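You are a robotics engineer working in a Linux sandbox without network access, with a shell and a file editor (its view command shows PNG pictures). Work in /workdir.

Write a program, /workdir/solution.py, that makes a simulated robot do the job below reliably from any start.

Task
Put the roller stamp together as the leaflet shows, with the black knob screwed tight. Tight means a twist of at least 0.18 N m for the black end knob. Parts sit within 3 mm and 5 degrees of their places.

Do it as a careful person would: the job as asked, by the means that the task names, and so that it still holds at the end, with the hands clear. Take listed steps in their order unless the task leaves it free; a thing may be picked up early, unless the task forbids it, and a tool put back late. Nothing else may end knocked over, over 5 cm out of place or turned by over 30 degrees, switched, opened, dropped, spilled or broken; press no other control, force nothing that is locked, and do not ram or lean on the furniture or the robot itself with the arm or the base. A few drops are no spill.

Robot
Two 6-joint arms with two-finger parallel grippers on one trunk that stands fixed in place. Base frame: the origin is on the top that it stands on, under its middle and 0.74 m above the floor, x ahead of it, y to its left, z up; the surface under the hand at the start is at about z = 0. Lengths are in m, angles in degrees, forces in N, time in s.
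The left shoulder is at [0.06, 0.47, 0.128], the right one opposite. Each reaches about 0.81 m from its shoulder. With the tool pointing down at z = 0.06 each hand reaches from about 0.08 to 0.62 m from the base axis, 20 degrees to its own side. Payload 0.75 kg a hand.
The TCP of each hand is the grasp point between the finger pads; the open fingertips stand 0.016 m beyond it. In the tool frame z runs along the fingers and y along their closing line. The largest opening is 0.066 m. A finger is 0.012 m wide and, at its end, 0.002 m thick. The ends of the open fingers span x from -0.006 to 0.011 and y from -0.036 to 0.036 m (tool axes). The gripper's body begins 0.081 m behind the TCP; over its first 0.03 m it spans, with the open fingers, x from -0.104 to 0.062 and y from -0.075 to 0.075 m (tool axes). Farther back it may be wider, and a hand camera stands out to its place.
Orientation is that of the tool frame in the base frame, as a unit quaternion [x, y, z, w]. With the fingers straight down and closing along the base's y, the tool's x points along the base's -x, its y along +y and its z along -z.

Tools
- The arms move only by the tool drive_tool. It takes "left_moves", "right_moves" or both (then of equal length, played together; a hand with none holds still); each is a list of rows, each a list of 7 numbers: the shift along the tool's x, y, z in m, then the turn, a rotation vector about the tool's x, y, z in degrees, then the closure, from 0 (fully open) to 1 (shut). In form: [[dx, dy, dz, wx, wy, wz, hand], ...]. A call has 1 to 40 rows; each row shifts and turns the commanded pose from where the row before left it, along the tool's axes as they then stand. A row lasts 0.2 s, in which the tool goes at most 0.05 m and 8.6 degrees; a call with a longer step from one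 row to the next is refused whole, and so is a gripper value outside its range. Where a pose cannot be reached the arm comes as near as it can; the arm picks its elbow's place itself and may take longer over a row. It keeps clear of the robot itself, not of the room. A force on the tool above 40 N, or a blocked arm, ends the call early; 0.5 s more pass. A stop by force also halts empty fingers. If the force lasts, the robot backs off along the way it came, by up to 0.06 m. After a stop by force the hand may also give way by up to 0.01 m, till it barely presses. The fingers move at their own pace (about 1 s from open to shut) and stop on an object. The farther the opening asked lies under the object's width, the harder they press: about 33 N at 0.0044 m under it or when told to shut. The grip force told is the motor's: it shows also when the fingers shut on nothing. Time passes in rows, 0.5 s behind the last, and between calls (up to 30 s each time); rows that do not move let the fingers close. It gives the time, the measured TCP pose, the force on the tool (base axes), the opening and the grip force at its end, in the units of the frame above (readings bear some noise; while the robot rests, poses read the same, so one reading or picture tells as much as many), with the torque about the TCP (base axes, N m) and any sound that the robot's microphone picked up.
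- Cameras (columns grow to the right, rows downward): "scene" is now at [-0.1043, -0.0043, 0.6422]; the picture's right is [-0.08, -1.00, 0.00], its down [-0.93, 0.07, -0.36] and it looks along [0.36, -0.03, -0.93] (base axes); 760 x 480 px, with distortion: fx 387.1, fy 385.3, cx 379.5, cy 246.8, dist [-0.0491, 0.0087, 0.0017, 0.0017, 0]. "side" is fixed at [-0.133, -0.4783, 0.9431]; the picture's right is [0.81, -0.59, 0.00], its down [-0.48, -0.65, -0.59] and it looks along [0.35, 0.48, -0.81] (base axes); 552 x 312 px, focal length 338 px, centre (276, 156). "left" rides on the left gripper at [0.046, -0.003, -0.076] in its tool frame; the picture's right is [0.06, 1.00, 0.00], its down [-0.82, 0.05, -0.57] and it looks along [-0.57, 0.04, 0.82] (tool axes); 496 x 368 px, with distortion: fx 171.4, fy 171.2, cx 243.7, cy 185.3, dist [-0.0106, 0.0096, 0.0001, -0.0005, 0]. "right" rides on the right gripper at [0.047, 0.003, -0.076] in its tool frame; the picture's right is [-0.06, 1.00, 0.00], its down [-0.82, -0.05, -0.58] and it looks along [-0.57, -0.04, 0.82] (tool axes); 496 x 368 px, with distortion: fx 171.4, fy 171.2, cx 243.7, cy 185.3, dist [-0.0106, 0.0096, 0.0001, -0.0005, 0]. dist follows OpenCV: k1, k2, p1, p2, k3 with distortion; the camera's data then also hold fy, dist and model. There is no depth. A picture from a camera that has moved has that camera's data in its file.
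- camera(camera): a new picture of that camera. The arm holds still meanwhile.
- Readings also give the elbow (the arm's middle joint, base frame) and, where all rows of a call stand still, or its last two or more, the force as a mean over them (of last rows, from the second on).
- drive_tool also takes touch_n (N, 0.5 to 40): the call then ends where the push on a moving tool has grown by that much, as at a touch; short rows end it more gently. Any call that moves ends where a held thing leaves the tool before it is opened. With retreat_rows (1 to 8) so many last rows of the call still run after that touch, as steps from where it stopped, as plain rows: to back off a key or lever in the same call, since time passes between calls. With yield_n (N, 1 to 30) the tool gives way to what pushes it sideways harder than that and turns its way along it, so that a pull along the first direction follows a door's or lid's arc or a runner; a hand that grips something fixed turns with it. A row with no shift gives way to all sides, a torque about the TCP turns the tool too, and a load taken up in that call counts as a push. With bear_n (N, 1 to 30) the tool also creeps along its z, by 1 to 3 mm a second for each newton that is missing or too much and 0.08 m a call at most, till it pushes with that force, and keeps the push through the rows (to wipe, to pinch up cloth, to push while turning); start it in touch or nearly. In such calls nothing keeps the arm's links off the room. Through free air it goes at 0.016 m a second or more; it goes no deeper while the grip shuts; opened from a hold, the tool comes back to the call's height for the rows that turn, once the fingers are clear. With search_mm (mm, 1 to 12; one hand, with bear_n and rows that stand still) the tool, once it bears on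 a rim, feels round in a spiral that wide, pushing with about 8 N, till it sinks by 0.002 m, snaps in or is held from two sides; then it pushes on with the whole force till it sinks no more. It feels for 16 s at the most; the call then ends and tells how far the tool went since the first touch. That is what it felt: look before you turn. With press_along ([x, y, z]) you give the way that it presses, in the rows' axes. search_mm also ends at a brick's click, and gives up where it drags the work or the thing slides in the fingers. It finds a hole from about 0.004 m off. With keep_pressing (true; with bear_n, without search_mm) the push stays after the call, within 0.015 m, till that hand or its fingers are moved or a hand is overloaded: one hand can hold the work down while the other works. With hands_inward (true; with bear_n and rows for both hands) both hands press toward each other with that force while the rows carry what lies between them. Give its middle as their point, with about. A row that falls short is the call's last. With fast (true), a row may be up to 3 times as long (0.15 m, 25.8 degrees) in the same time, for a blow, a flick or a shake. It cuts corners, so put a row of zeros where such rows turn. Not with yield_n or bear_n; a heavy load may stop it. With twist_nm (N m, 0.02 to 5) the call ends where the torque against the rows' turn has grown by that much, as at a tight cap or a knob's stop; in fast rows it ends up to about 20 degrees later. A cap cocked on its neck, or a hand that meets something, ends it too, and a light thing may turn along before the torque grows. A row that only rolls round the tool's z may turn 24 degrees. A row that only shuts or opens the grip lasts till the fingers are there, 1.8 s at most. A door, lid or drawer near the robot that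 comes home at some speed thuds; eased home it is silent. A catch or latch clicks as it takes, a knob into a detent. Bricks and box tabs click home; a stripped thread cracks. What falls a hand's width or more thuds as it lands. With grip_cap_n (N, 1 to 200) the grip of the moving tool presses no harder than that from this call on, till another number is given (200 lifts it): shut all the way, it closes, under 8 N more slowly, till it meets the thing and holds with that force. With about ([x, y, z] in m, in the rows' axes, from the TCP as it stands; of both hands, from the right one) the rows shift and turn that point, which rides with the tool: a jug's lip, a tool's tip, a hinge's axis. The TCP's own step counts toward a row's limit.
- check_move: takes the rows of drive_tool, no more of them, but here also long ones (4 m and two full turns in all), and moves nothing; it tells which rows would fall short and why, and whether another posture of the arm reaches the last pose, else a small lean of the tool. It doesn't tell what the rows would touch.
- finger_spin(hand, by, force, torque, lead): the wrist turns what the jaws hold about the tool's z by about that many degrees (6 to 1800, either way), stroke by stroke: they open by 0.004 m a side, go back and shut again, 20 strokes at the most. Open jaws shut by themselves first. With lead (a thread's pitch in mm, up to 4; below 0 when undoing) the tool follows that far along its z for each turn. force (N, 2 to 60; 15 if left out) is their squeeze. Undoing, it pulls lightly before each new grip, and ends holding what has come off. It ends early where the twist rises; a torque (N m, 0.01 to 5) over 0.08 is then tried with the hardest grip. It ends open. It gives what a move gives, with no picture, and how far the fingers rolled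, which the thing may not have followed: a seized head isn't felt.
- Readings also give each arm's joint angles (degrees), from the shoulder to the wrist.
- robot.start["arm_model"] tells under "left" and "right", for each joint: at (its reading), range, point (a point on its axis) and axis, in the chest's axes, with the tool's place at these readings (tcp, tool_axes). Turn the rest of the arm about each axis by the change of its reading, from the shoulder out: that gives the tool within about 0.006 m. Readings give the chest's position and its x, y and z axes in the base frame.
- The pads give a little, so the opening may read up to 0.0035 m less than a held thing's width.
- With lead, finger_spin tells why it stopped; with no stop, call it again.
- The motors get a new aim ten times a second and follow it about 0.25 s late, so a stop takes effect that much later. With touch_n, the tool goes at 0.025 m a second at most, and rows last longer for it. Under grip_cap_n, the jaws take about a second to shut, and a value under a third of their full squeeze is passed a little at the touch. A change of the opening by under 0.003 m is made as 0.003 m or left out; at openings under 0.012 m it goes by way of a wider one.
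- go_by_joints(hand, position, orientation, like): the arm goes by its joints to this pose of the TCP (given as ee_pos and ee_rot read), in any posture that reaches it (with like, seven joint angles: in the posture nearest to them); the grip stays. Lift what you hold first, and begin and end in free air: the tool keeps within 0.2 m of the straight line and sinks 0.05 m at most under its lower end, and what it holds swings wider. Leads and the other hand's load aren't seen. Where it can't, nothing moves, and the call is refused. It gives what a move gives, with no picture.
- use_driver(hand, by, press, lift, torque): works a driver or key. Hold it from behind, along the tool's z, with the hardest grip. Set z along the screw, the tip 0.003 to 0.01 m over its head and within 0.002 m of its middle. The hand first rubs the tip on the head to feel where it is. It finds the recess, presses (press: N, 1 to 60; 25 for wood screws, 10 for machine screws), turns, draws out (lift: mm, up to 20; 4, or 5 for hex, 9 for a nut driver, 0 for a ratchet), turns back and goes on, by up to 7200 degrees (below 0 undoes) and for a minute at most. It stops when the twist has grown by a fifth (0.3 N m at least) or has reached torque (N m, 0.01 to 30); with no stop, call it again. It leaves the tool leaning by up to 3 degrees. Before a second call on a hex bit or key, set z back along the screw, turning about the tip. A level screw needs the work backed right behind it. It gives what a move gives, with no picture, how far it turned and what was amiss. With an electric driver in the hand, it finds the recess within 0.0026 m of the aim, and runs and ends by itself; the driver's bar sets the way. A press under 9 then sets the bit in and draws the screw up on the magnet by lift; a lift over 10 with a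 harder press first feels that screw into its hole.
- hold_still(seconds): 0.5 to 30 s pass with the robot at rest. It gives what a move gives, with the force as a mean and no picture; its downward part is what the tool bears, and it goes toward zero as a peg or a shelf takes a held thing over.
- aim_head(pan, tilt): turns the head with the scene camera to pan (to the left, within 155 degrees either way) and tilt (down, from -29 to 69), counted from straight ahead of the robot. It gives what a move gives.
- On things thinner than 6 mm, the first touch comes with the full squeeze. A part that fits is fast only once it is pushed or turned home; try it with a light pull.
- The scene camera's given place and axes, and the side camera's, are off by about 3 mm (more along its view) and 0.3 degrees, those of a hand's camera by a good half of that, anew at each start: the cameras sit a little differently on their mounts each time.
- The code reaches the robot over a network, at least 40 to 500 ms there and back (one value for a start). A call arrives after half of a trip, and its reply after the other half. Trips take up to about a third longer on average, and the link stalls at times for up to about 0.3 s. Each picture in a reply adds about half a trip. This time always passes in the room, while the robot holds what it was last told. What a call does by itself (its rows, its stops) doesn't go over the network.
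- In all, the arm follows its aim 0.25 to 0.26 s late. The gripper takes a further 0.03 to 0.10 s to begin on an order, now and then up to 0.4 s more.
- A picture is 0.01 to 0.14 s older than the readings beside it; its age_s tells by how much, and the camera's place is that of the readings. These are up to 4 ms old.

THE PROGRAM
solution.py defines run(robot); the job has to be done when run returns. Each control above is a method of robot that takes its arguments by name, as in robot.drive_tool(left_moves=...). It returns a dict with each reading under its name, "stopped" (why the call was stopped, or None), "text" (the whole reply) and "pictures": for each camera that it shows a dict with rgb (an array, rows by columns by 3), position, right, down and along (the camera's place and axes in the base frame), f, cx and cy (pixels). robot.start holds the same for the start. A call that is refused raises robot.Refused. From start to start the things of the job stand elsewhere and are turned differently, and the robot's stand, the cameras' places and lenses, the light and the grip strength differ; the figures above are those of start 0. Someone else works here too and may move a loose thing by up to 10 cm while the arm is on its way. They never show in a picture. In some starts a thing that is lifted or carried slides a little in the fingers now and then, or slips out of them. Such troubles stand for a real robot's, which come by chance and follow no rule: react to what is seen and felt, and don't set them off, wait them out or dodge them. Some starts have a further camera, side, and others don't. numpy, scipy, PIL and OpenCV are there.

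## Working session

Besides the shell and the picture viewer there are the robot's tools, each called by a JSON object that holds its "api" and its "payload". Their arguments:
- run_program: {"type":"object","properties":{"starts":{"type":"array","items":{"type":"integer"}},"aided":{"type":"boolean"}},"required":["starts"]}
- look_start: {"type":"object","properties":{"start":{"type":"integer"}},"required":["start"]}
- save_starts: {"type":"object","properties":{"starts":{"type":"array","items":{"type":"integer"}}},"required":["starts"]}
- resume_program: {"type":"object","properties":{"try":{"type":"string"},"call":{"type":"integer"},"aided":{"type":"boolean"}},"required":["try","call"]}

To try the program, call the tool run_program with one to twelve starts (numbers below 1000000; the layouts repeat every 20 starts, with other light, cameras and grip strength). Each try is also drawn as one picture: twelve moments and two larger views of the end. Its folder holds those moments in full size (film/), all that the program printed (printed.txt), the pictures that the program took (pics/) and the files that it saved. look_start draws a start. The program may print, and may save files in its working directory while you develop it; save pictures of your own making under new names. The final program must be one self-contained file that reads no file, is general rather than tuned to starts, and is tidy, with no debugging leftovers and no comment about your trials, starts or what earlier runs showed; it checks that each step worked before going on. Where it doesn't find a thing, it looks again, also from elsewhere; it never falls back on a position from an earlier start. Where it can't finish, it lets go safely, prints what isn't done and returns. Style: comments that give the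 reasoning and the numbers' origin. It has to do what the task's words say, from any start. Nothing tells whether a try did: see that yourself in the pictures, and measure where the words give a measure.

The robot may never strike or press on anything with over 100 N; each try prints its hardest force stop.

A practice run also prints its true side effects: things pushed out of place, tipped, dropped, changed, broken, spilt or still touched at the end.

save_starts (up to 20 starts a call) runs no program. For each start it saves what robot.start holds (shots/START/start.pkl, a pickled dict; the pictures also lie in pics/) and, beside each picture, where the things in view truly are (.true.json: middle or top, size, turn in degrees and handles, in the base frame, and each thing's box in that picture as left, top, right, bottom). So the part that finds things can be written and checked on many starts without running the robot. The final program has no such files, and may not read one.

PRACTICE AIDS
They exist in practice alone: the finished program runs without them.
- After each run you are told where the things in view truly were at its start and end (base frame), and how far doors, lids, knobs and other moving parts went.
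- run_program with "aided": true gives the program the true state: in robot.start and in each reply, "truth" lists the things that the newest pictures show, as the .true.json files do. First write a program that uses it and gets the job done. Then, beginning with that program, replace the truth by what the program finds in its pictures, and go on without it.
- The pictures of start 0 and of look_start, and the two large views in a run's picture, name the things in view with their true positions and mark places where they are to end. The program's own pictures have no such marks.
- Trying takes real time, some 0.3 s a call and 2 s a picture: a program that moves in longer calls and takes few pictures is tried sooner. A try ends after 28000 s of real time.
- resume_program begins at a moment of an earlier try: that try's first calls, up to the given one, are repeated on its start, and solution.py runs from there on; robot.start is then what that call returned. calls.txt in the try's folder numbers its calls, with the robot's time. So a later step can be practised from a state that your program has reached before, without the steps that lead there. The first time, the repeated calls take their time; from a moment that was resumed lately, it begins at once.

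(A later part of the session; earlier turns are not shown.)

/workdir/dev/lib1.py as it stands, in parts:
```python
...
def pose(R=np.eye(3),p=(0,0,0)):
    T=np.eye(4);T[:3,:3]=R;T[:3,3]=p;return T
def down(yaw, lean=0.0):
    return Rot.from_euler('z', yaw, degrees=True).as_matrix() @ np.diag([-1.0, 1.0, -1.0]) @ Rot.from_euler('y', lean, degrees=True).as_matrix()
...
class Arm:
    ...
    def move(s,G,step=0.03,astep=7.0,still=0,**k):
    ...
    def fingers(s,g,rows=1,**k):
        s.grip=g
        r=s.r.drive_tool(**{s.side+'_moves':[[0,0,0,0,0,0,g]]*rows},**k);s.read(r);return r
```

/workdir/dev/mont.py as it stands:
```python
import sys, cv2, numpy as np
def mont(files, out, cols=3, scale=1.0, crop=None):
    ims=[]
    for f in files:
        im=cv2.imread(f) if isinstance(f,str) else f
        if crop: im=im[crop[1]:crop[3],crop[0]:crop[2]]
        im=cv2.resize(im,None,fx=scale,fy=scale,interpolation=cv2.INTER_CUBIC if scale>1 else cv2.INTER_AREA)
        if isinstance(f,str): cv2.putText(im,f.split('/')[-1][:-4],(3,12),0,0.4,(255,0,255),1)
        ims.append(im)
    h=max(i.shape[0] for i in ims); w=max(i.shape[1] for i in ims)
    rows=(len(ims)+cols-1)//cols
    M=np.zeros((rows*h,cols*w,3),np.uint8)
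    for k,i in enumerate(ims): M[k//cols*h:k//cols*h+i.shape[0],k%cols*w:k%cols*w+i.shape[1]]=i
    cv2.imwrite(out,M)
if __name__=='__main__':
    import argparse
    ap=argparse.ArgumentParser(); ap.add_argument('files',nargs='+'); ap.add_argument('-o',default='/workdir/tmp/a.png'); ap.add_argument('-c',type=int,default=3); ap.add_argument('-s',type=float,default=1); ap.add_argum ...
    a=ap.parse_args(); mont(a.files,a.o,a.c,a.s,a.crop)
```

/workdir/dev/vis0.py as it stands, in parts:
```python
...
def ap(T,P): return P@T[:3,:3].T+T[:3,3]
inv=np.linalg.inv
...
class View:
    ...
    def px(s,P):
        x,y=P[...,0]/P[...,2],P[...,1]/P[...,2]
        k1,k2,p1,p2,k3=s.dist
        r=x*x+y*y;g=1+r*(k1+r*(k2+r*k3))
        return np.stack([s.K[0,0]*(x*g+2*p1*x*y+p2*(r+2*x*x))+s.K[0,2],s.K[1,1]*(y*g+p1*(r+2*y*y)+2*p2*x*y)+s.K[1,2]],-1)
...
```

View /workdir/start0/pics/000_scene.png

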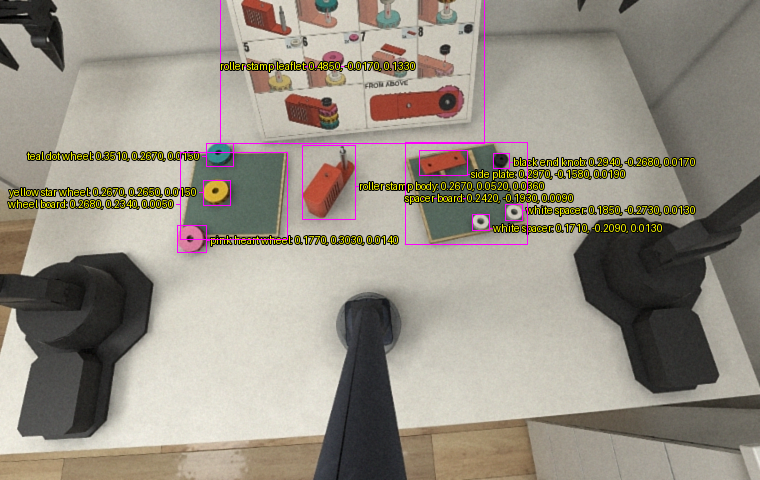

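```bash
cd /workdir; ls runs/005_start1 runs/005_start1/pics | head -90; cat shots/0/pics/000_scene.true.json | head -150; cat dev/fitbody.py
```

```text
runs/005_start1:
calls.txt
film
film.png
fit.pkl
log.pkl
pics
printed.txt
solution.py

runs/005_start1/pics:
000_left.json
000_left.png
000_right.json
000_right.png
000_scene.json
000_scene.png
000_side.json
000_side.png
004_left.json
004_left.png
006_left.json
006_left.png
009_left.json
009_left.png
011_left.json
011_left.png
014_left.json
014_left.png
016_left.json
016_left.png
019_left.json
019_left.png
021_left.json
021_left.png
024_left.json
024_left.png
026_left.json
026_left.png
029_left.json
029_left.png
032_left.json
032_left.png
034_left.json
034_left.png
045_left.json
045_left.png
047_left.json
047_left.png
050_left.json
050_left.png
052_left.json
052_left.png
054_left.json
054_left.png
056_left.json
056_left.png
059_left.json
059_left.png
061_left.json
061_left.png
065_left.json
065_left.png
068_left.json
068_left.png
070_left.json
070_left.png
073_left.json
073_left.png
075_left.json
075_left.png
078_left.json
078_left.png
081_left.json
081_left.png
084_left.json
084_left.png
086_left.json
086_left.png
090_left.json
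090_left.png
093_left.json
093_left.png
095_left.json
095_left.png
102_right.json
102_right.png
104_right.json
104_right.png
107_right.json
{"time_s": 0.0, "things": [{"name": "roller stamp body", "centre": [0.267, 0.052, 0.036], "size": [0.13, 0.038, 0.072], "yaw": -32.0, "tilt": 0, "foot_top_z": [0.0, 0.072], "box": [302, 145, 355, 219]}, {"name": "teal dot wheel", "centre": [0.351, 0.267, 0.015], "size": [0.046, 0.043, 0.012], "yaw": -30.0, "tilt": 0, "foot_top_z": [0.009, 0.021], "box": [206, 143, 233, 166]}, {"name": "white spacer", "centre": [0.171, -0.209, 0.013], "size": [0.028, 0.027, 0.008], "yaw": -77.0, "tilt": 0, "foot_top_z": [0.009, 0.017], "box": [472, 214, 489, 230]}, {"name": "yellow star wheel", "centre": [0.267, 0.265, 0.015], "size": [0.046, 0.043, 0.012], "yaw": 95.0, "tilt": 0, "foot_top_z": [0.009, 0.021], "box": [203, 180, 230, 205]}, {"name": "white spacer", "centre": [0.185, -0.273, 0.013], "size": [0.028, 0.027, 0.008], "yaw": -63.0, "tilt": 0, "foot_top_z": [0.009, 0.017], "box": [505, 204, 522, 220]}, {"name": "pink heart wheel", "centre": [0.177, 0.303, 0.014], "size": [0.046, 0.043, 0.012], "yaw": -147.0, "tilt": 20, "foot_top_z": [-0.003, 0.03], "box": [177, 225, 206, 252]}, {"name": "side plate", "centre": [0.297, -0.158, 0.019], "size": [0.088, 0.032, 0.005], "yaw": 108.0, "tilt": 10, "foot_top_z": [0.009, 0.03], "box": [419, 150, 467, 175]}, {"name": "black end knob", "centre": [0.294, -0.268, 0.017], "size": [0.026, 0.025, 0.016], "yaw": -13.0, "tilt": 0, "foot_top_z": [0.009, 0.025], "box": [493, 153, 509, 168]}, {"name": "wheel board", "centre": [0.268, 0.234, 0.005], "size": [0.18, 0.18, 0.009], "yaw": -94.0, "tilt": 0, "foot_top_z": [0.0, 0.009], "box": [180, 152, 287, 239]}, {"name": "spacer board", "centre": [0.242, -0.193, 0.009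], "size": [0.18, 0.18, 0.017], "yaw": -82.0, "tilt": 0, "foot_top_z": [0.0, 0.017], "box": [405, 142, 527, 244]}, {"name": "roller stamp leaflet", "centre": [0.485, -0.017, 0.133], "size": [0.42, 0.193, 0.265], "yaw": -88.0, "tilt": 0, "foot_top_z": [0.0, 0.265], "box": [220, -12, 484, 143]}]}import pickle,sys
sys.path.insert(0,'dev')
from vis0 import *
from mont import mont
from scipy.optimize import least_squares
from scipy.optimize._numdiff import approx_derivative
from scipy.sparse import lil_matrix
np.set_printoptions(precision=2, suppress=True, linewidth=160)
run=sys.argv[1]; cx,cy,yaw=map(float,sys.argv[2:5]); gam=float(sys.argv[5])
log,moves,st=pickle.load(open(run+'/log.pkl','rb'))
L=[l for l in log if l[0]=='body']
if 'start13' in run: L=L[:34]
G=dict(xf=-34,wb=18,H=57,rb=9,rf=4,wt=18,ht=3,xe=19,rt=16.5,xp=-56.5,rp=2.5,hp=63,ra=5,ha=57,rs=2.5,hs=72)
names=list(G);g0=np.array(list(G.values()),float)
def shape(g):
    xf,wb,H,rb,rf,wt,ht,xe,rt,xp,rp,hp,ra,ha,rs,hs=g/1000; xb=xe-0.130;bv=0.001
    blk=prism([(xf-rf,wb-rf,rf,0,90),(xb+rb,wb-rb,rb,90,180),(xb+rb,rb-wb,rb,180,270),(xf-rf,rf-wb,rf,270,360)],ht-0.001,H,bv)
    tng=prism([(xe-rt,wt-rt,rt,0,90),(xb+rb,wt-rb,rb,90,180),(xb+rb,rb-wt,rb,180,270),(xe-rt,rt-wt,rt,270,360)],0,ht,bv)
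    return [blk,tng,prism([(xp,0,rp,0,360)],H,hp,0.0003),prism([(0,0,ra,0,360)],ht,ha,0.0003),prism([(0,0,rs,0,360)],ha,hs,0.0005)]
Rz=Rot.from_euler('z',yaw,degrees=True).as_matrix()
B=pose(Rz,np.array([cx,cy,0])+0.047*Rz[:,0])
V=[View(l[2]) for l in L]
for v in V:
    w=np.median(v.rgb[:150].reshape(-1,3),0); im=v.rgb/w
    v.sat=np.clip((im[...,0]-0.5*(im[...,1]+im[...,2]))/(im.mean(2)+0.05),0,0.3)
    im=im**gam
    v.key=(im[...,0]-0.5*(im[...,1]+im[...,2]))
    v.lum=im[...,1]
    v.dark=cv2.dilate(((v.rgb.max(2)<55)&(np.arange(368)[:,None]>135)).astype(np.uint8),np.ones((7,7)))
Ts=[inv(v.T)@B for v in V]
def sub(v,T,S,ks,hide=()):
    O=outline(v,T,[S[k] for k in ks],hide=[S[k] for k in hide]);O[:,0]=np.array(ks)[O[:,0].astype(int)];return O
def match(v,T,S,half):
    Os=[];qs=[]
    O=sub(v,T,S,[0,1],[3,4]);uv=v.px(ap(T,pts_of(S,O)))
    q,s=find_edge(v.sat,uv,O[:,4:],half)
    ok=(s>0.02)&(samp(v.dark,q)==0)
    if half<5:
        q2,s2=find_edge(v.key,q,O[:,4:],2)
        ok&=(np.linalg.norm(q2-q,axis=1)<1.6)&(s2>0.04);q=q2
    Os.append(O[ok]);qs.append(q[ok])
    if half<7:
        O=sub(v,T,S,[2]);P=pts_of(S,O);O=O[P[:,2]>0.060];uv=v.px(ap(T,pts_of(S,O)))
        q,s=find_edge(v.key,uv,O[:,4:],half,1);ok=s>0.03
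        Os.append(O[ok]);qs.append(q[ok])
        O=sub(v,T,S,[3,4],[0]);P=pts_of(S,O);O=O[P[:,2]>0.035];uv=v.px(ap(T,pts_of(S,O)))
        q,s=find_edge(v.lum,uv,O[:,4:],half,0);ok=(s>0.03)&(samp(v.dark,q)==0)
        Os.append(O[ok]);qs.append(q[ok])
    return np.vstack(Os),np.vstack(qs)
S=shape(g0)
def fit1(v,T,S,halves):
    T0=T.copy()
    for half in halves:
        O,q=match(v,T,S,half);P=pts_of(S,O)
        def pr(x):
            D=twist(x)@T@inv(T0); return np.r_[D[:3,3]/0.01,Rot.from_matrix(D[:3,:3]).as_rotvec()/0.05]*half/2
        f=least_squares(lambda x:np.r_[((v.px(ap(twist(x)@T,P))-q)*O[:,4:]).sum(1),pr(x)],np.zeros(6),loss='cauchy',f_scale=half/3,x_scale=[1e-3]*3+[1e-2]*3)
        T=twist(f.x)@T
    return T
for i,v in enumerate(V): Ts[i]=fit1(v,Ts[i],S,(25,15,10,6,6,4,3))
g=g0.copy()
for it in range(6):
    S=shape(g);M=[match(v,T,S,3 if it<3 else 2) for v,T in zip(V,Ts)]
    def res(x):
        S=shape(x[:len(g)])
        return np.concatenate([((v.px(ap(twist(x[len(g)+6*i:len(g)+6*i+6]/1000)@Ts[i],pts_of(S,M[i][0])))-M[i][1])*M[i][0][:,4:]).sum(1) for i,v in enumerate(V)])
    n=[len(m[0]) for m in M];sp=lil_matrix((sum(n),len(g)+6*len(V)));sp[:,:len(g)]=1;o=0
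    for i,k in enumerate(n): sp[o:o+k,len(g)+6*i:len(g)+6*i+6]=1;o+=k
    x=np.r_[g,np.zeros(6*len(V))]
    for _ in range(4):
        r=res(x)
        J=approx_derivative(res,x,method='2-point',abs_step=1e-3,sparsity=sp).toarray()
        w=1/(1+(r/(0.8 if it<3 else 0.3))**2)
        x=x-np.linalg.solve(J.T@(J*w[:,None])+1e-3*np.eye(len(x)),J.T@(w*r))
    g=x[:len(g)];Ts=[twist(x[len(g)+6*i:len(g)+6*i+6]/1000)@T for i,T in enumerate(Ts)]
print(dict(zip(names,g.round(2).tolist())),np.median(np.abs(res(x))))
ims=[]
for l,v,T,m in zip(L,V,Ts,M):
    Tc=B@inv(T); tcp=np.array(l[3][l[1]+'_ee_pos']); E=Tc@inv(v.T)
    if len(sys.argv)>6: print(l[1][0],np.array(l[3][l[1]+'_joint angles'])[[0,1,3,4,5,6]],'tcp err',(ap(E,tcp)-tcp)*1000,'rot',Rot.from_matrix(E[:3,:3]).as_rotvec(degrees=True),len(m[0]))
    im=cv2.resize(l[2]['rgb'][:,:,::-1],None,fx=3,fy=3,interpolation=cv2.INTER_CUBIC)
    for p in v.px(ap(T,pts_of(shape(g),m[0]))): cv2.circle(im,tuple(np.round((p+.5)*3-.5).astype(int)),1,(255,0,0),-1)
    ims.append(im[0:520,420:1000])
mont(ims[5:11],'tmp/a.png',3,0.9)
pickle.dump((Ts,g,B),open(run+'/fit.pkl','wb'))
```

```bash
cd /workdir; ls runs/005_start1/pics/*.png | tr '\n' ' '; python3 dev/mont.py runs/005_start1/pics/{004,009,016,024,029,034,045,061,068,070,073,075}_left.png -o tmp/a.png -c 4 -s 1
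```

```text
runs/005_start1/pics/000_left.png runs/005_start1/pics/000_right.png runs/005_start1/pics/000_scene.png runs/005_start1/pics/000_side.png runs/005_start1/pics/004_left.png runs/005_start1/pics/006_left.png runs/005_start1/pics/009_left.png runs/005_start1/pics/011_left.png runs/005_start1/pics/014_left.png runs/005_start1/pics/016_left.png runs/005_start1/pics/019_left.png runs/005_start1/pics/021_left.png runs/005_start1/pics/024_left.png runs/005_start1/pics/026_left.png runs/005_start1/pics/029_left.png runs/005_start1/pics/032_left.png runs/005_start1/pics/034_left.png runs/005_start1/pics/045_left.png runs/005_start1/pics/047_left.png runs/005_start1/pics/050_left.png runs/005_start1/pics/052_left.png runs/005_start1/pics/054_left.png runs/005_start1/pics/056_left.png runs/005_start1/pics/059_left.png runs/005_start1/pics/061_left.png runs/005_start1/pics/065_left.png runs/005_start1/pics/068_left.png runs/005_start1/pics/070_left.png runs/005_start1/pics/073_left.png runs/005_start1/pics/075_left.png runs/005_start1/pics/078_left.png runs/005_start1/pics/081_left.png runs/005_start1/pics/084_left.png runs/005_start1/pics/086_left.png runs/005_start1/pics/090_left.png runs/005_start1/pics/093_left.png runs/005_start1/pics/095_left.png runs/005_start1/pics/102_right.png runs/005_start1/pics/104_right.png runs/005_start1/pics/107_right.png runs/005_start1/pics/109_right.png runs/005_start1/pics/111_right.png runs/005_start1/pics/114_right.png runs/005_start1/pics/116_right.png runs/005_start1/pics/118_right.png runs/005_start1/pics/121_right.png runs/005_start1/pics/123_right.png runs/005_start1/pics/126_right.png runs/005_start1/pics/128_right.png runs/005_start1/pics/138_right.png runs/005_start1/pics/140_right.png runs/005_start1/pics/143_right.png runs/005_start1/pics/145_right.png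 runs/005_start1/pics/147_right.png runs/005_start1/pics/149_right.png runs/005_start1/pics/151_right.png runs/005_start1/pics/154_right.png runs/005_start1/pics/157_right.png runs/005_start1/pics/159_right.png runs/005_start1/pics/162_right.png runs/005_start1/pics/164_right.png runs/005_start1/pics/166_right.png runs/005_start1/pics/168_right.png runs/005_start1/pics/172_right.png runs/005_start1/pics/174_right.png runs/005_start1/pics/176_right.png runs/005_start1/pics/180_right.png runs/005_start1/pics/182_right.png runs/005_start1/pics/184_right.png runs/005_start1/pics/187_right.png runs/005_start1/pics/190_right.png runs/005_start1/pics/192_right.png 
```

View /workdir/tmp/a.png

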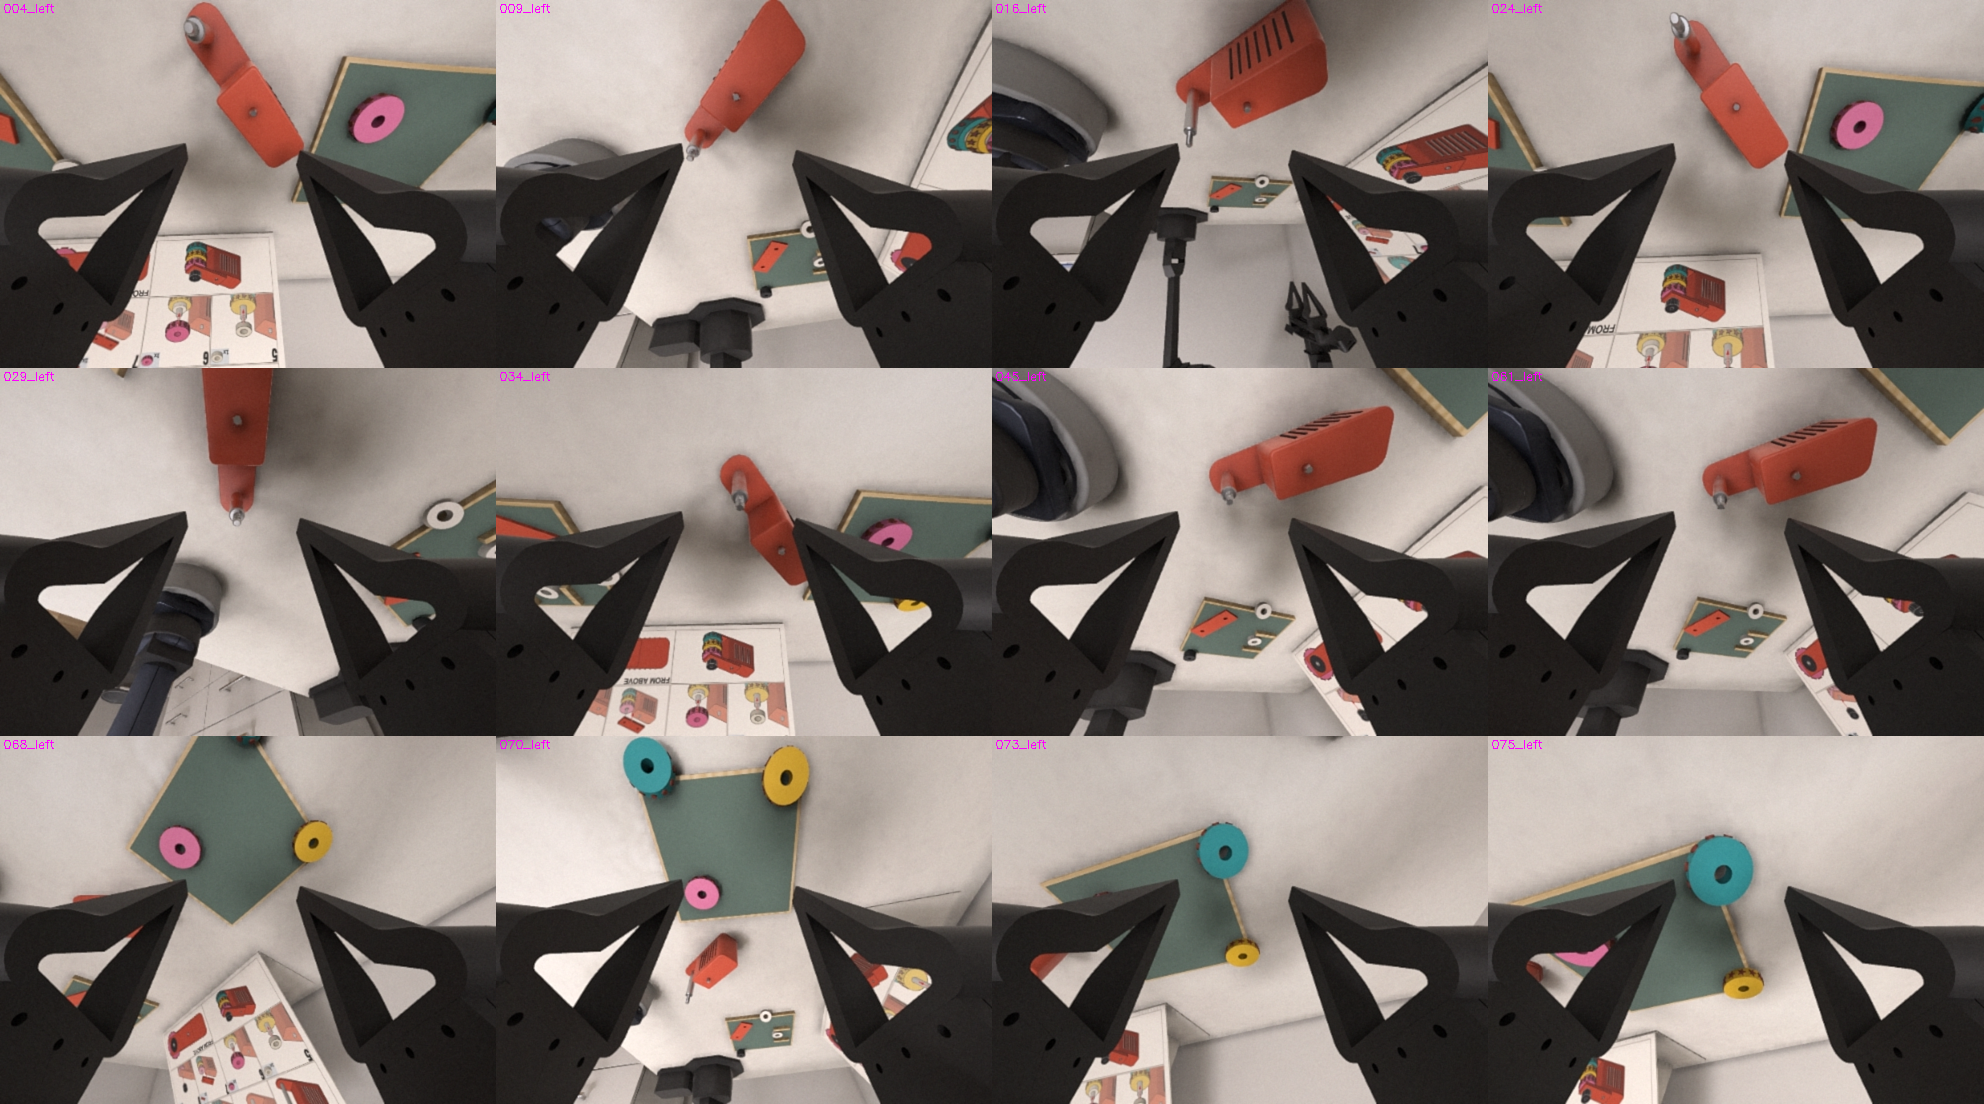

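```bash
cd /workdir; cat > dev/lay.py <<'E'
import json,pickle,sys,numpy as np,cv2
sys.path.insert(0,'dev')
from vis0 import *
from mont import mont
ims=[]
for s in range(20):
    st=pickle.load(open(f'shots/{s}/start.pkl','rb'))
    th={}
    import glob
    for f in glob.glob(f'shots/{s}/pics/*.true.json'):
        for t in json.load(open(f))['things']: th[(t['name'],tuple(t['centre']))]=t
    L=[t for t in th.values() if 'leaflet' in t['name']][0]
    a=np.radians(L['yaw']);n=np.array([-np.sin(a),np.cos(a)]);n*=np.sign(n[0]);c=np.array(L['centre'][:2])-n*0.0965
    o=[]
    for t in th.values():
        if 'leaflet' in t['name'] or 'board' in t['name']: continue
        d=np.array(t['centre'][:2])-c
        if abs(d@[n[1],-n[0]])<0.27: o.append((round(-d@n*1000),t['name'][:6]))
    print(s,'foot',c.round(3),round(np.degrees(np.arctan2(n[1],n[0]))),sorted(o)[:3],[ (t['centre'][:2],t['yaw']%90) for t in th.values() if 'board' in t['name']])
    v=View(st['pictures']['scene'])
    X,Y=np.meshgrid(np.arange(0.6,0,-0.002),np.arange(0.45,-0.45,-0.002),indexing='ij')
    uv=v.px(ap(inv(v.T),np.dstack([X,Y,0*X]))).astype(np.float32)
    ims.append(cv2.remap(st['pictures']['scene']['rgb'],uv[...,0],uv[...,1],cv2.INTER_LINEAR)[:,:,::-1].copy())
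mont(ims,'tmp/a.png',4,1.0)
E
python3 dev/lay.py
```

```text
0 foot [ 0.389 -0.02 ] 2 [(96, 'side p'), (103, 'black '), (119, 'roller')] [([0.268, 0.234], 86.0), ([0.242, -0.193], 8.0)]
1 foot [ 0.422 -0.103] 0 [(126, 'white '), (148, 'white '), (221, 'side p')] [([0.254, -0.256], 86.0), ([0.262, 0.225], 85.0)]
2 foot [0.366 0.045] -1 [(76, 'yellow'), (149, 'teal d'), (169, 'side p')] [([0.216, 0.302], 12.0), ([0.205, -0.193], 83.0)]Traceback (most recent call last):
  File "/workdir/dev/lay.py", line 12, in <module>
    L=[t for t in th.values() if 'leaflet' in t['name']][0]
      ~~~~~~~~~~~~~~~~~~~~~~~~~~~~~~~~~~~~~~~~~~~~~~~~~~^^^
IndexError: list index out of range
```

View /workdir/tmp/a.png

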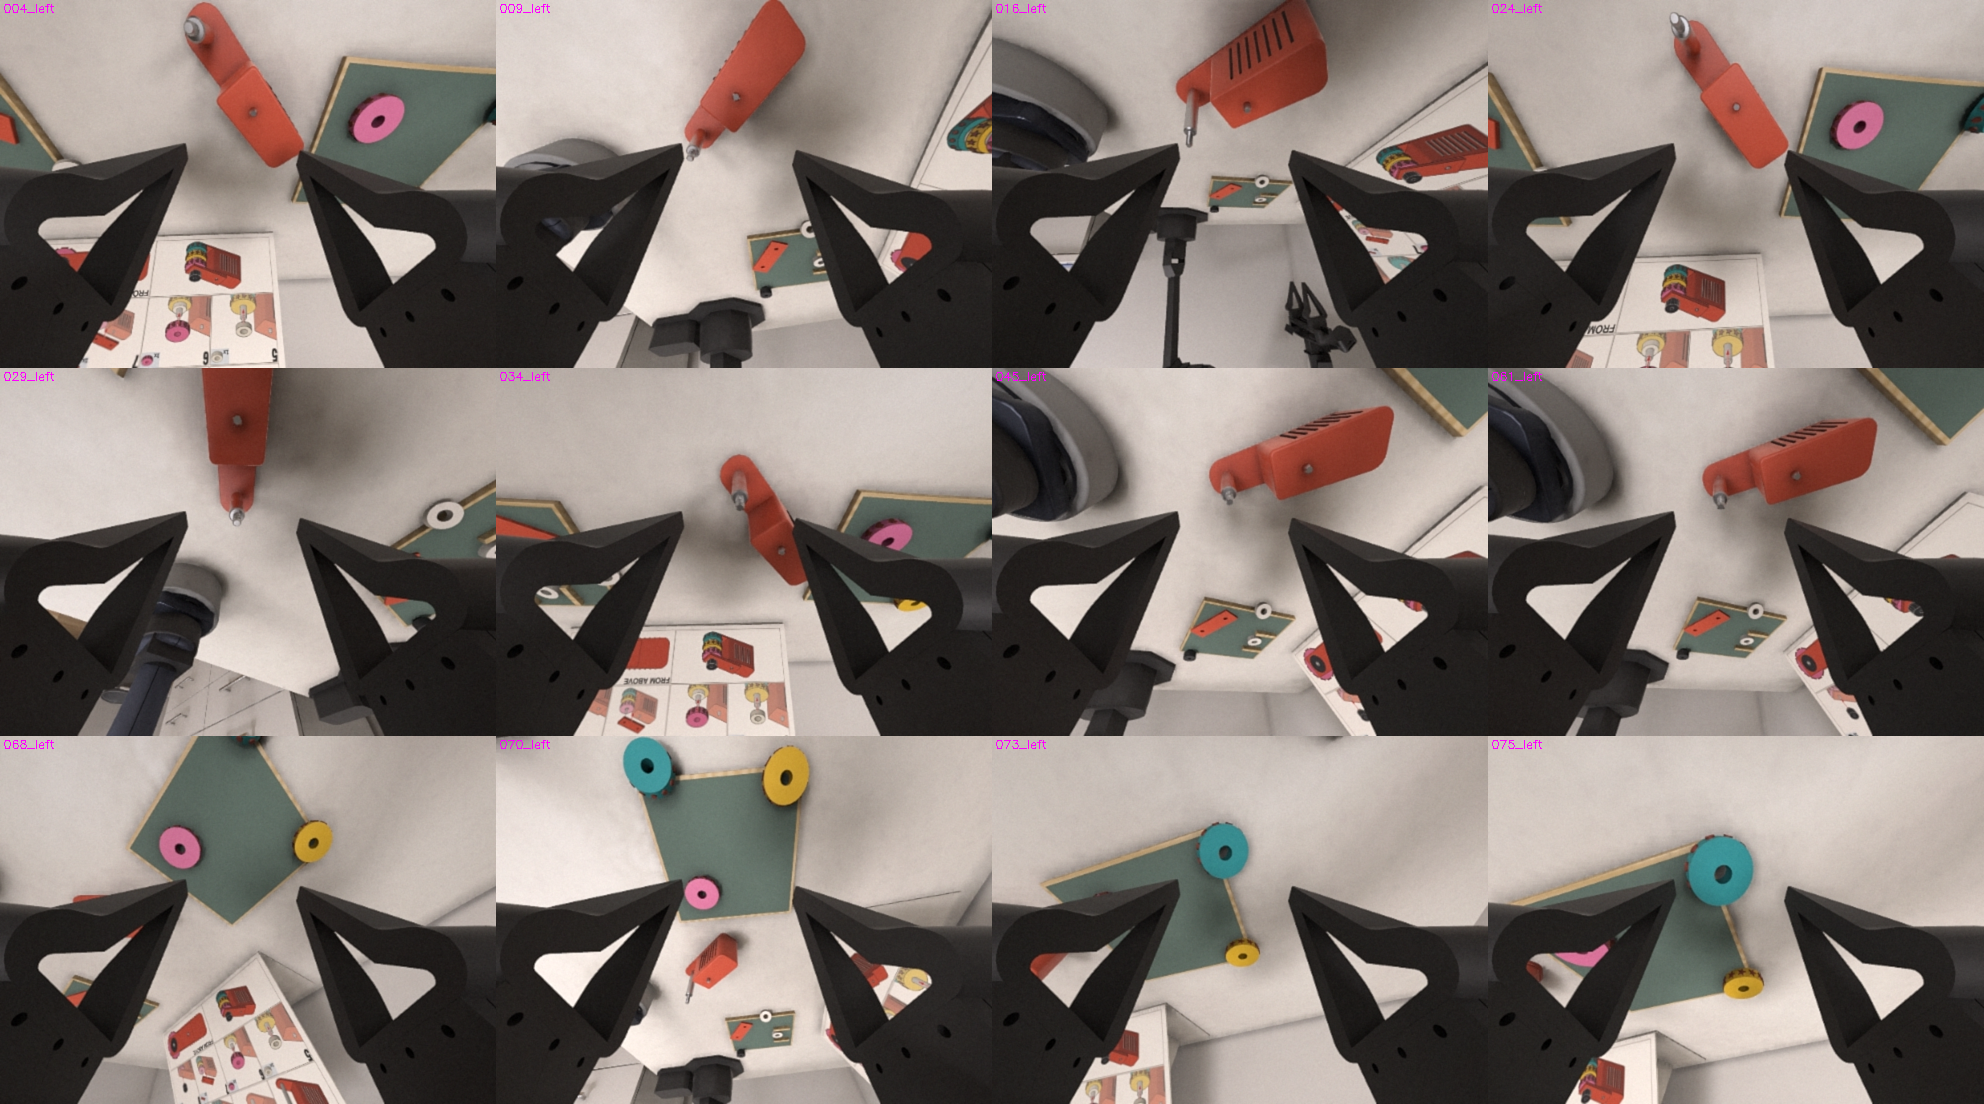

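```bash
cd /workdir; sed -i "s/    L=\[t for t in th.values() if 'leaflet' in t\['name'\]\]\[0\]/    L=([t for t in th.values() if 'leaflet' in t['name']]+[dict(yaw=90,centre=[0.9,0,0])])[0]/" dev/lay.py; python3 dev/lay.py
```

```text
0 foot [ 0.389 -0.02 ] 2 [(96, 'side p'), (103, 'black '), (119, 'roller')] [([0.268, 0.234], 86.0), ([0.242, -0.193], 8.0)]
1 foot [ 0.422 -0.103] 0 [(126, 'white '), (148, 'white '), (221, 'side p')] [([0.254, -0.256], 86.0), ([0.262, 0.225], 85.0)]
2 foot [0.366 0.045] -1 [(76, 'yellow'), (149, 'teal d'), (169, 'side p')] [([0.216, 0.302], 12.0), ([0.205, -0.193], 83.0)]
3 foot [0.804 0.   ] 0 [(564, 'teal d'), (594, 'white '), (638, 'yellow')] [([0.214, -0.286], 4.0), ([0.224, 0.194], 2.0)]
4 foot [ 0.401 -0.044] 0 [(39, 'yellow'), (46, 'black '), (58, 'white ')] [([0.268, -0.22], 73.0), ([0.263, 0.231], 85.0)]
5 foot [0.804 0.   ] 0 [(550, 'teal d'), (556, 'black '), (622, 'yellow')] [([0.154, 0.266], 8.0), ([0.16, -0.241], 19.0)]
6 foot [0.804 0.   ] 0 [(465, 'side p'), (480, 'pink h'), (522, 'roller')] [([0.243, -0.231], 7.0), ([0.241, 0.233], 84.0)]
7 foot [0.804 0.   ] 0 [(462, 'side p'), (468, 'teal d'), (522, 'white ')] [([0.257, 0.256], 8.0), ([0.274, -0.262], 82.0)]
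8 foot [0.804 0.   ] 0 [(466, 'yellow'), (502, 'black '), (546, 'pink h')] [([0.264, 0.228], 86.0), ([0.266, -0.235], 89.0)]
9 foot [0.371 0.129] -2 [(58, 'white '), (125, 'side p'), (155, 'roller')] [([0.241, -0.206], 2.0), ([0.207, 0.262], 3.0)]
10 foot [0.804 0.   ] 0 [(532, 'yellow'), (538, 'pink h'), (538, 'side p')] [([0.216, 0.232], 13.0), ([0.213, -0.224], 19.0)]
11 foot [ 0.411 -0.039] -1 [(57, 'white '), (58, 'teal d'), (127, 'side p')] [([0.262, -0.254], 11.0), ([0.247, 0.283], 13.0)]
12 foot [0.804 0.   ] 0 [(558, 'side p'), (600, 'white '), (626, 'teal d')] [([0.238, -0.225], 2.0), ([0.219, 0.268], 11.0)]
13 foot [ 0.375 -0.156] -1 [(70, 'white '), (83, 'side p'), (124, 'black ')] [([0.251, -0.281], 6.0), ([0.237, 0.197], 80.0)]
14 foot [0.804 0.   ] 0 [(536, 'side p'), (624, 'black '), (626, 'white ')] [([0.169, -0.246], 88.0), ([0.4, 0.41], 0.0)]
15 foot [ 0.375 -0.087] 0 [(62, 'side p'), (139, 'roller'), (172, 'black ')] [([0.231, -0.15], 30.0), ([0.222, 0.308], 84.0)]
16 foot [0.804 0.   ] 0 [(466, 'side p'), (532, 'black '), (534, 'roller')] [([0.268, 0.317], 86.0), ([0.238, -0.192], 68.0)]
17 foot [0.804 0.   ] 0 [(568, 'teal d'), (584, 'side p'), (592, 'white ')] [([0.223, -0.285], 89.0), ([0.205, 0.19], 0.0)]
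18 foot [0.804 0.   ] 0 [(474, 'pink h'), (520, 'side p'), (558, 'roller')] [([0.237, -0.286], 80.0), ([0.261, 0.26], 81.0)]
19 foot [0.804 0.   ] 0 [(490, 'white '), (546, 'side p'), (560, 'teal d')] [([0.204, -0.183], 11.0), ([0.205, 0.248], 3.0)]
```

View /workdir/tmp/a.png

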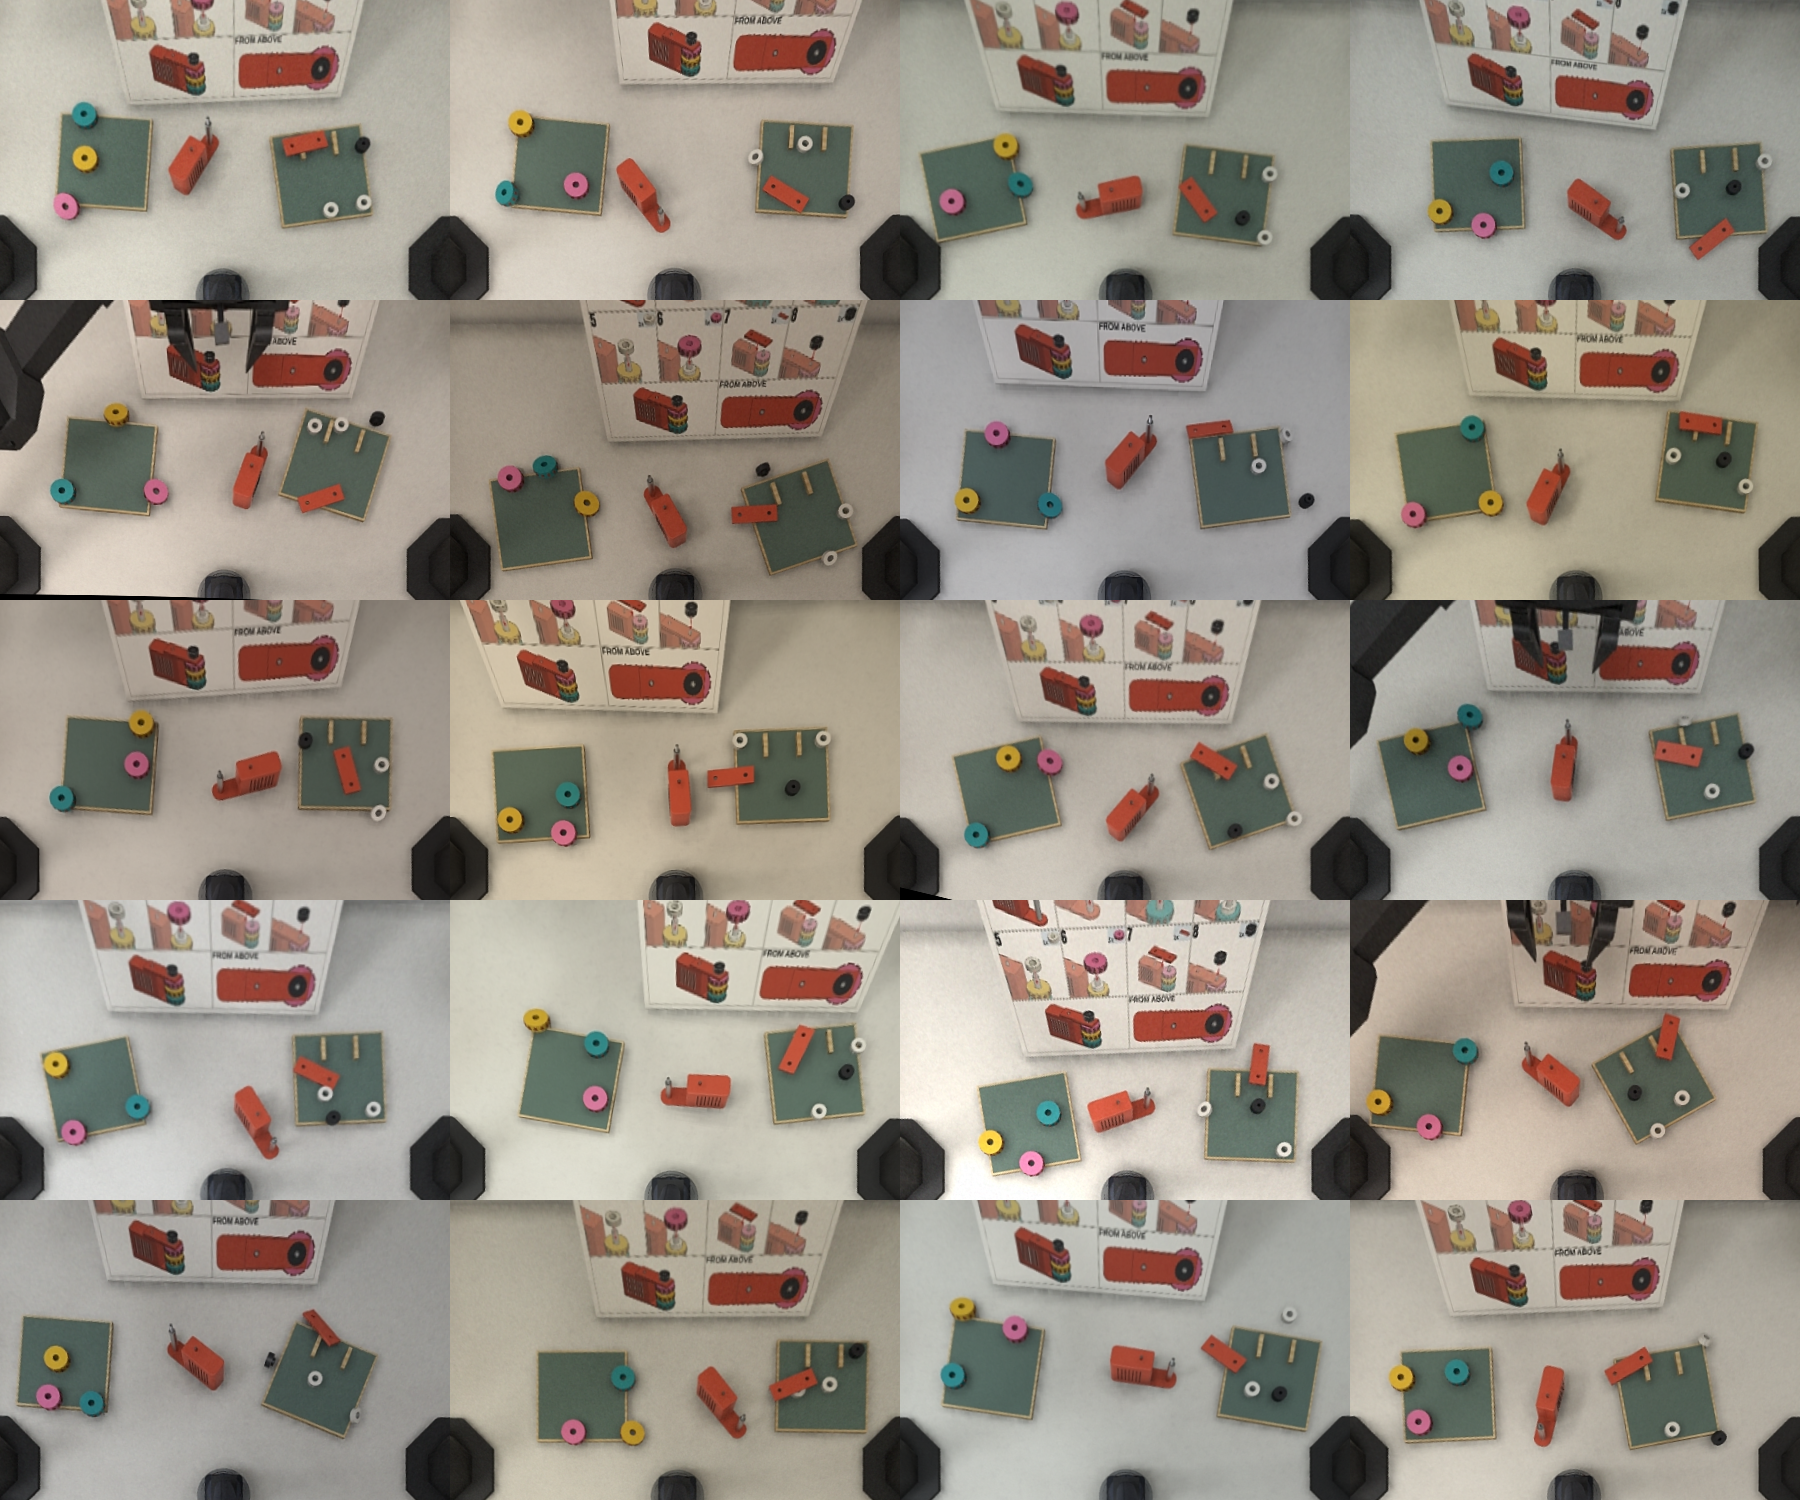

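```bash
cd /workdir; cat > dev/e4.py <<'E'
def run(robot):
    log=[]
    L,R=Arm(robot,'left'),Arm(robot,'right')
    def snap(a,tag,cam=None):
        cam=cam or a.side
        r=robot.camera(camera=cam)
        log.append((tag,cam,r['pictures'][cam],{k:v for k,v in a.last.items() if k not in('pictures','text','truth')}))
    for a,sg in((L,1),(R,-1)):
        a.move(pose(down(0),[0.42,0.45*sg,0.06]))
        for g in (0,0.2,0.4,0.6,0.8,1.0,0.5,0):
            r=a.fingers(g,2); snap(a,'open'); print(g,r[a.side+'_gripper_width'])
        a.move(pose(down(0),[0.35,0.4*sg,0.2]))
    # look at the right gripper with the left camera
    R.move(pose(down(45),[0.22,-0.08,0.12]))
    L.move(pose(down(-70,-35),[0.18,0.1,0.2]))
    for yw in (0,20,60,110,150):
        R.move(pose(down(yw),[0.22,-0.08,0.12])); snap(R,'side','left')
    R.fingers(0.6,2); snap(R,'side','left')
    R.move(pose(down(110),[0.22,-0.08,0.12])); snap(R,'side','left')
    R.move(pose(down(20),[0.22,-0.08,0.12])); snap(R,'side','left')
    print(R.last['text'])
    pickle.dump((log,{k:v for k,v in robot.start.items() if k!='pictures'}),open('log.pkl','wb'))
E
cat dev/lib1.py dev/e4.py > solution.py
```

```text
(no output)
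```

{"api": "run_program", "payload": {"starts": [1], "aided": true}}

```text
start 1: the program ran to its end; ended at 70 s after 54 calls; force stops 0; side effects: none; picture: runs/006_start1/film.png
truly, at the start (base frame, m): roller stamp body middle [0.187, 0.054, 0.036], turned -142.0 degrees; teal dot wheel middle [0.203, 0.326, 0.014], turned -66.0 degrees; white spacer middle [0.274, -0.16, 0.01], turned 66.0 degrees; yellow star wheel middle [0.337, 0.296, 0.015], turned 105.0 degrees; white spacer middle [0.297, -0.254, 0.013], turned -113.0 degrees; pink heart wheel middle [0.217, 0.189, 0.015], turned -140.0 degrees; side plate middle [0.201, -0.217, 0.012], turned 59.0 degrees; black end knob middle [0.181, -0.332, 0.017], turned -66.0 degrees; spacer board middle [0.254, -0.256, 0.009], turned -94.0 degrees; roller stamp leaflet middle [0.519, -0.103, 0.133], turned -90.0 degrees; wheel board middle [0.262, 0.225, 0.005], turned -95.0 degrees
truly, at the end (base frame, m): roller stamp body middle [0.187, 0.054, 0.036], turned -142.0 degrees; teal dot wheel middle [0.203, 0.326, 0.014], turned -66.0 degrees; white spacer middle [0.274, -0.16, 0.01], turned 66.0 degrees; yellow star wheel middle [0.337, 0.296, 0.015], turned 105.0 degrees; white spacer middle [0.297, -0.254, 0.013], turned -113.0 degrees; pink heart wheel middle [0.217, 0.189, 0.015], turned -140.0 degrees; side plate middle [0.201, -0.217, 0.012], turned 59.0 degrees; black end knob middle [0.181, -0.332, 0.017], turned -66.0 degrees; spacer board middle [0.254, -0.256, 0.009], turned -94.0 degrees; wheel board middle [0.262, 0.225, 0.005], turned -95.0 degrees; roller stamp leaflet middle [0.519, -0.103, 0.133], turned -90.0 degrees
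0 0.0659
0.2 0.0529
0.4 0.04
0.6 0.0259
0.8 0.013
1.0 0.0
0.5 0.0329
0 0.0659
0 0.0659
0.2 0.0529
0.4 0.04
0.6 0.0259
0.8 0.013
1.0 0.0
0.5 0.0329
0 0.0659
time: 69.3
left_ee_pos: [0.1806, 0.099, 0.1969]
left_ee_rot: [0.557, 0.776, -0.158, 0.253]
left_ft_force: [-0.4, 1.8, 0.1]
left_torque: [0.06, -0.01, 0.03]
left_gripper_width: 0.0659
left_gripper_force: 0.1
left_joint angles: [73.7, -13.9, 0.0, 117.8, -5.1, 41.7, 5.1]
left_elbow: [0.0561, 0.484, 0.434]
right_ee_pos: [0.2184, -0.0812, 0.1194]
right_ee_rot: [-0.176, 0.984, -0.001, -0.003]
right_ft_force: [1.3, 5.3, -0.1]
right_torque: [0.04, 0.08, 0.07]
right_gripper_width: 0.0259
right_gripper_force: 0.0
right_joint angles: [67.7, 14.5, 0.0, 91.8, 0.3, 74.0, 47.3]
right_elbow: [0.1101, -0.3472, 0.4029]
right joints allow a turn about the tool's z of: [120.0, -220.0]
chest position: [0.0, 0.0001, 0.1281]
chest axes: [[1.0, 0.0, 0.0], [0.0, 1.0, 0.0], [0.0, 0.0, 1.0]]
head pan, tilt: [7.8, 68.8]
```

```bash
cd /workdir; python3 - <<'E'
import pickle,sys
sys.path.insert(0,'dev')
from mont import mont
log,st=pickle.load(open('runs/006_start1/log.pkl','rb'))
ims=[l[2]['rgb'][:,:,::-1].copy() for l in log]
mont([ims[i] for i in (0,3,5,8)]+ims[16:],'tmp/a.png',4,1)
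E
```

```text
(no output)
```

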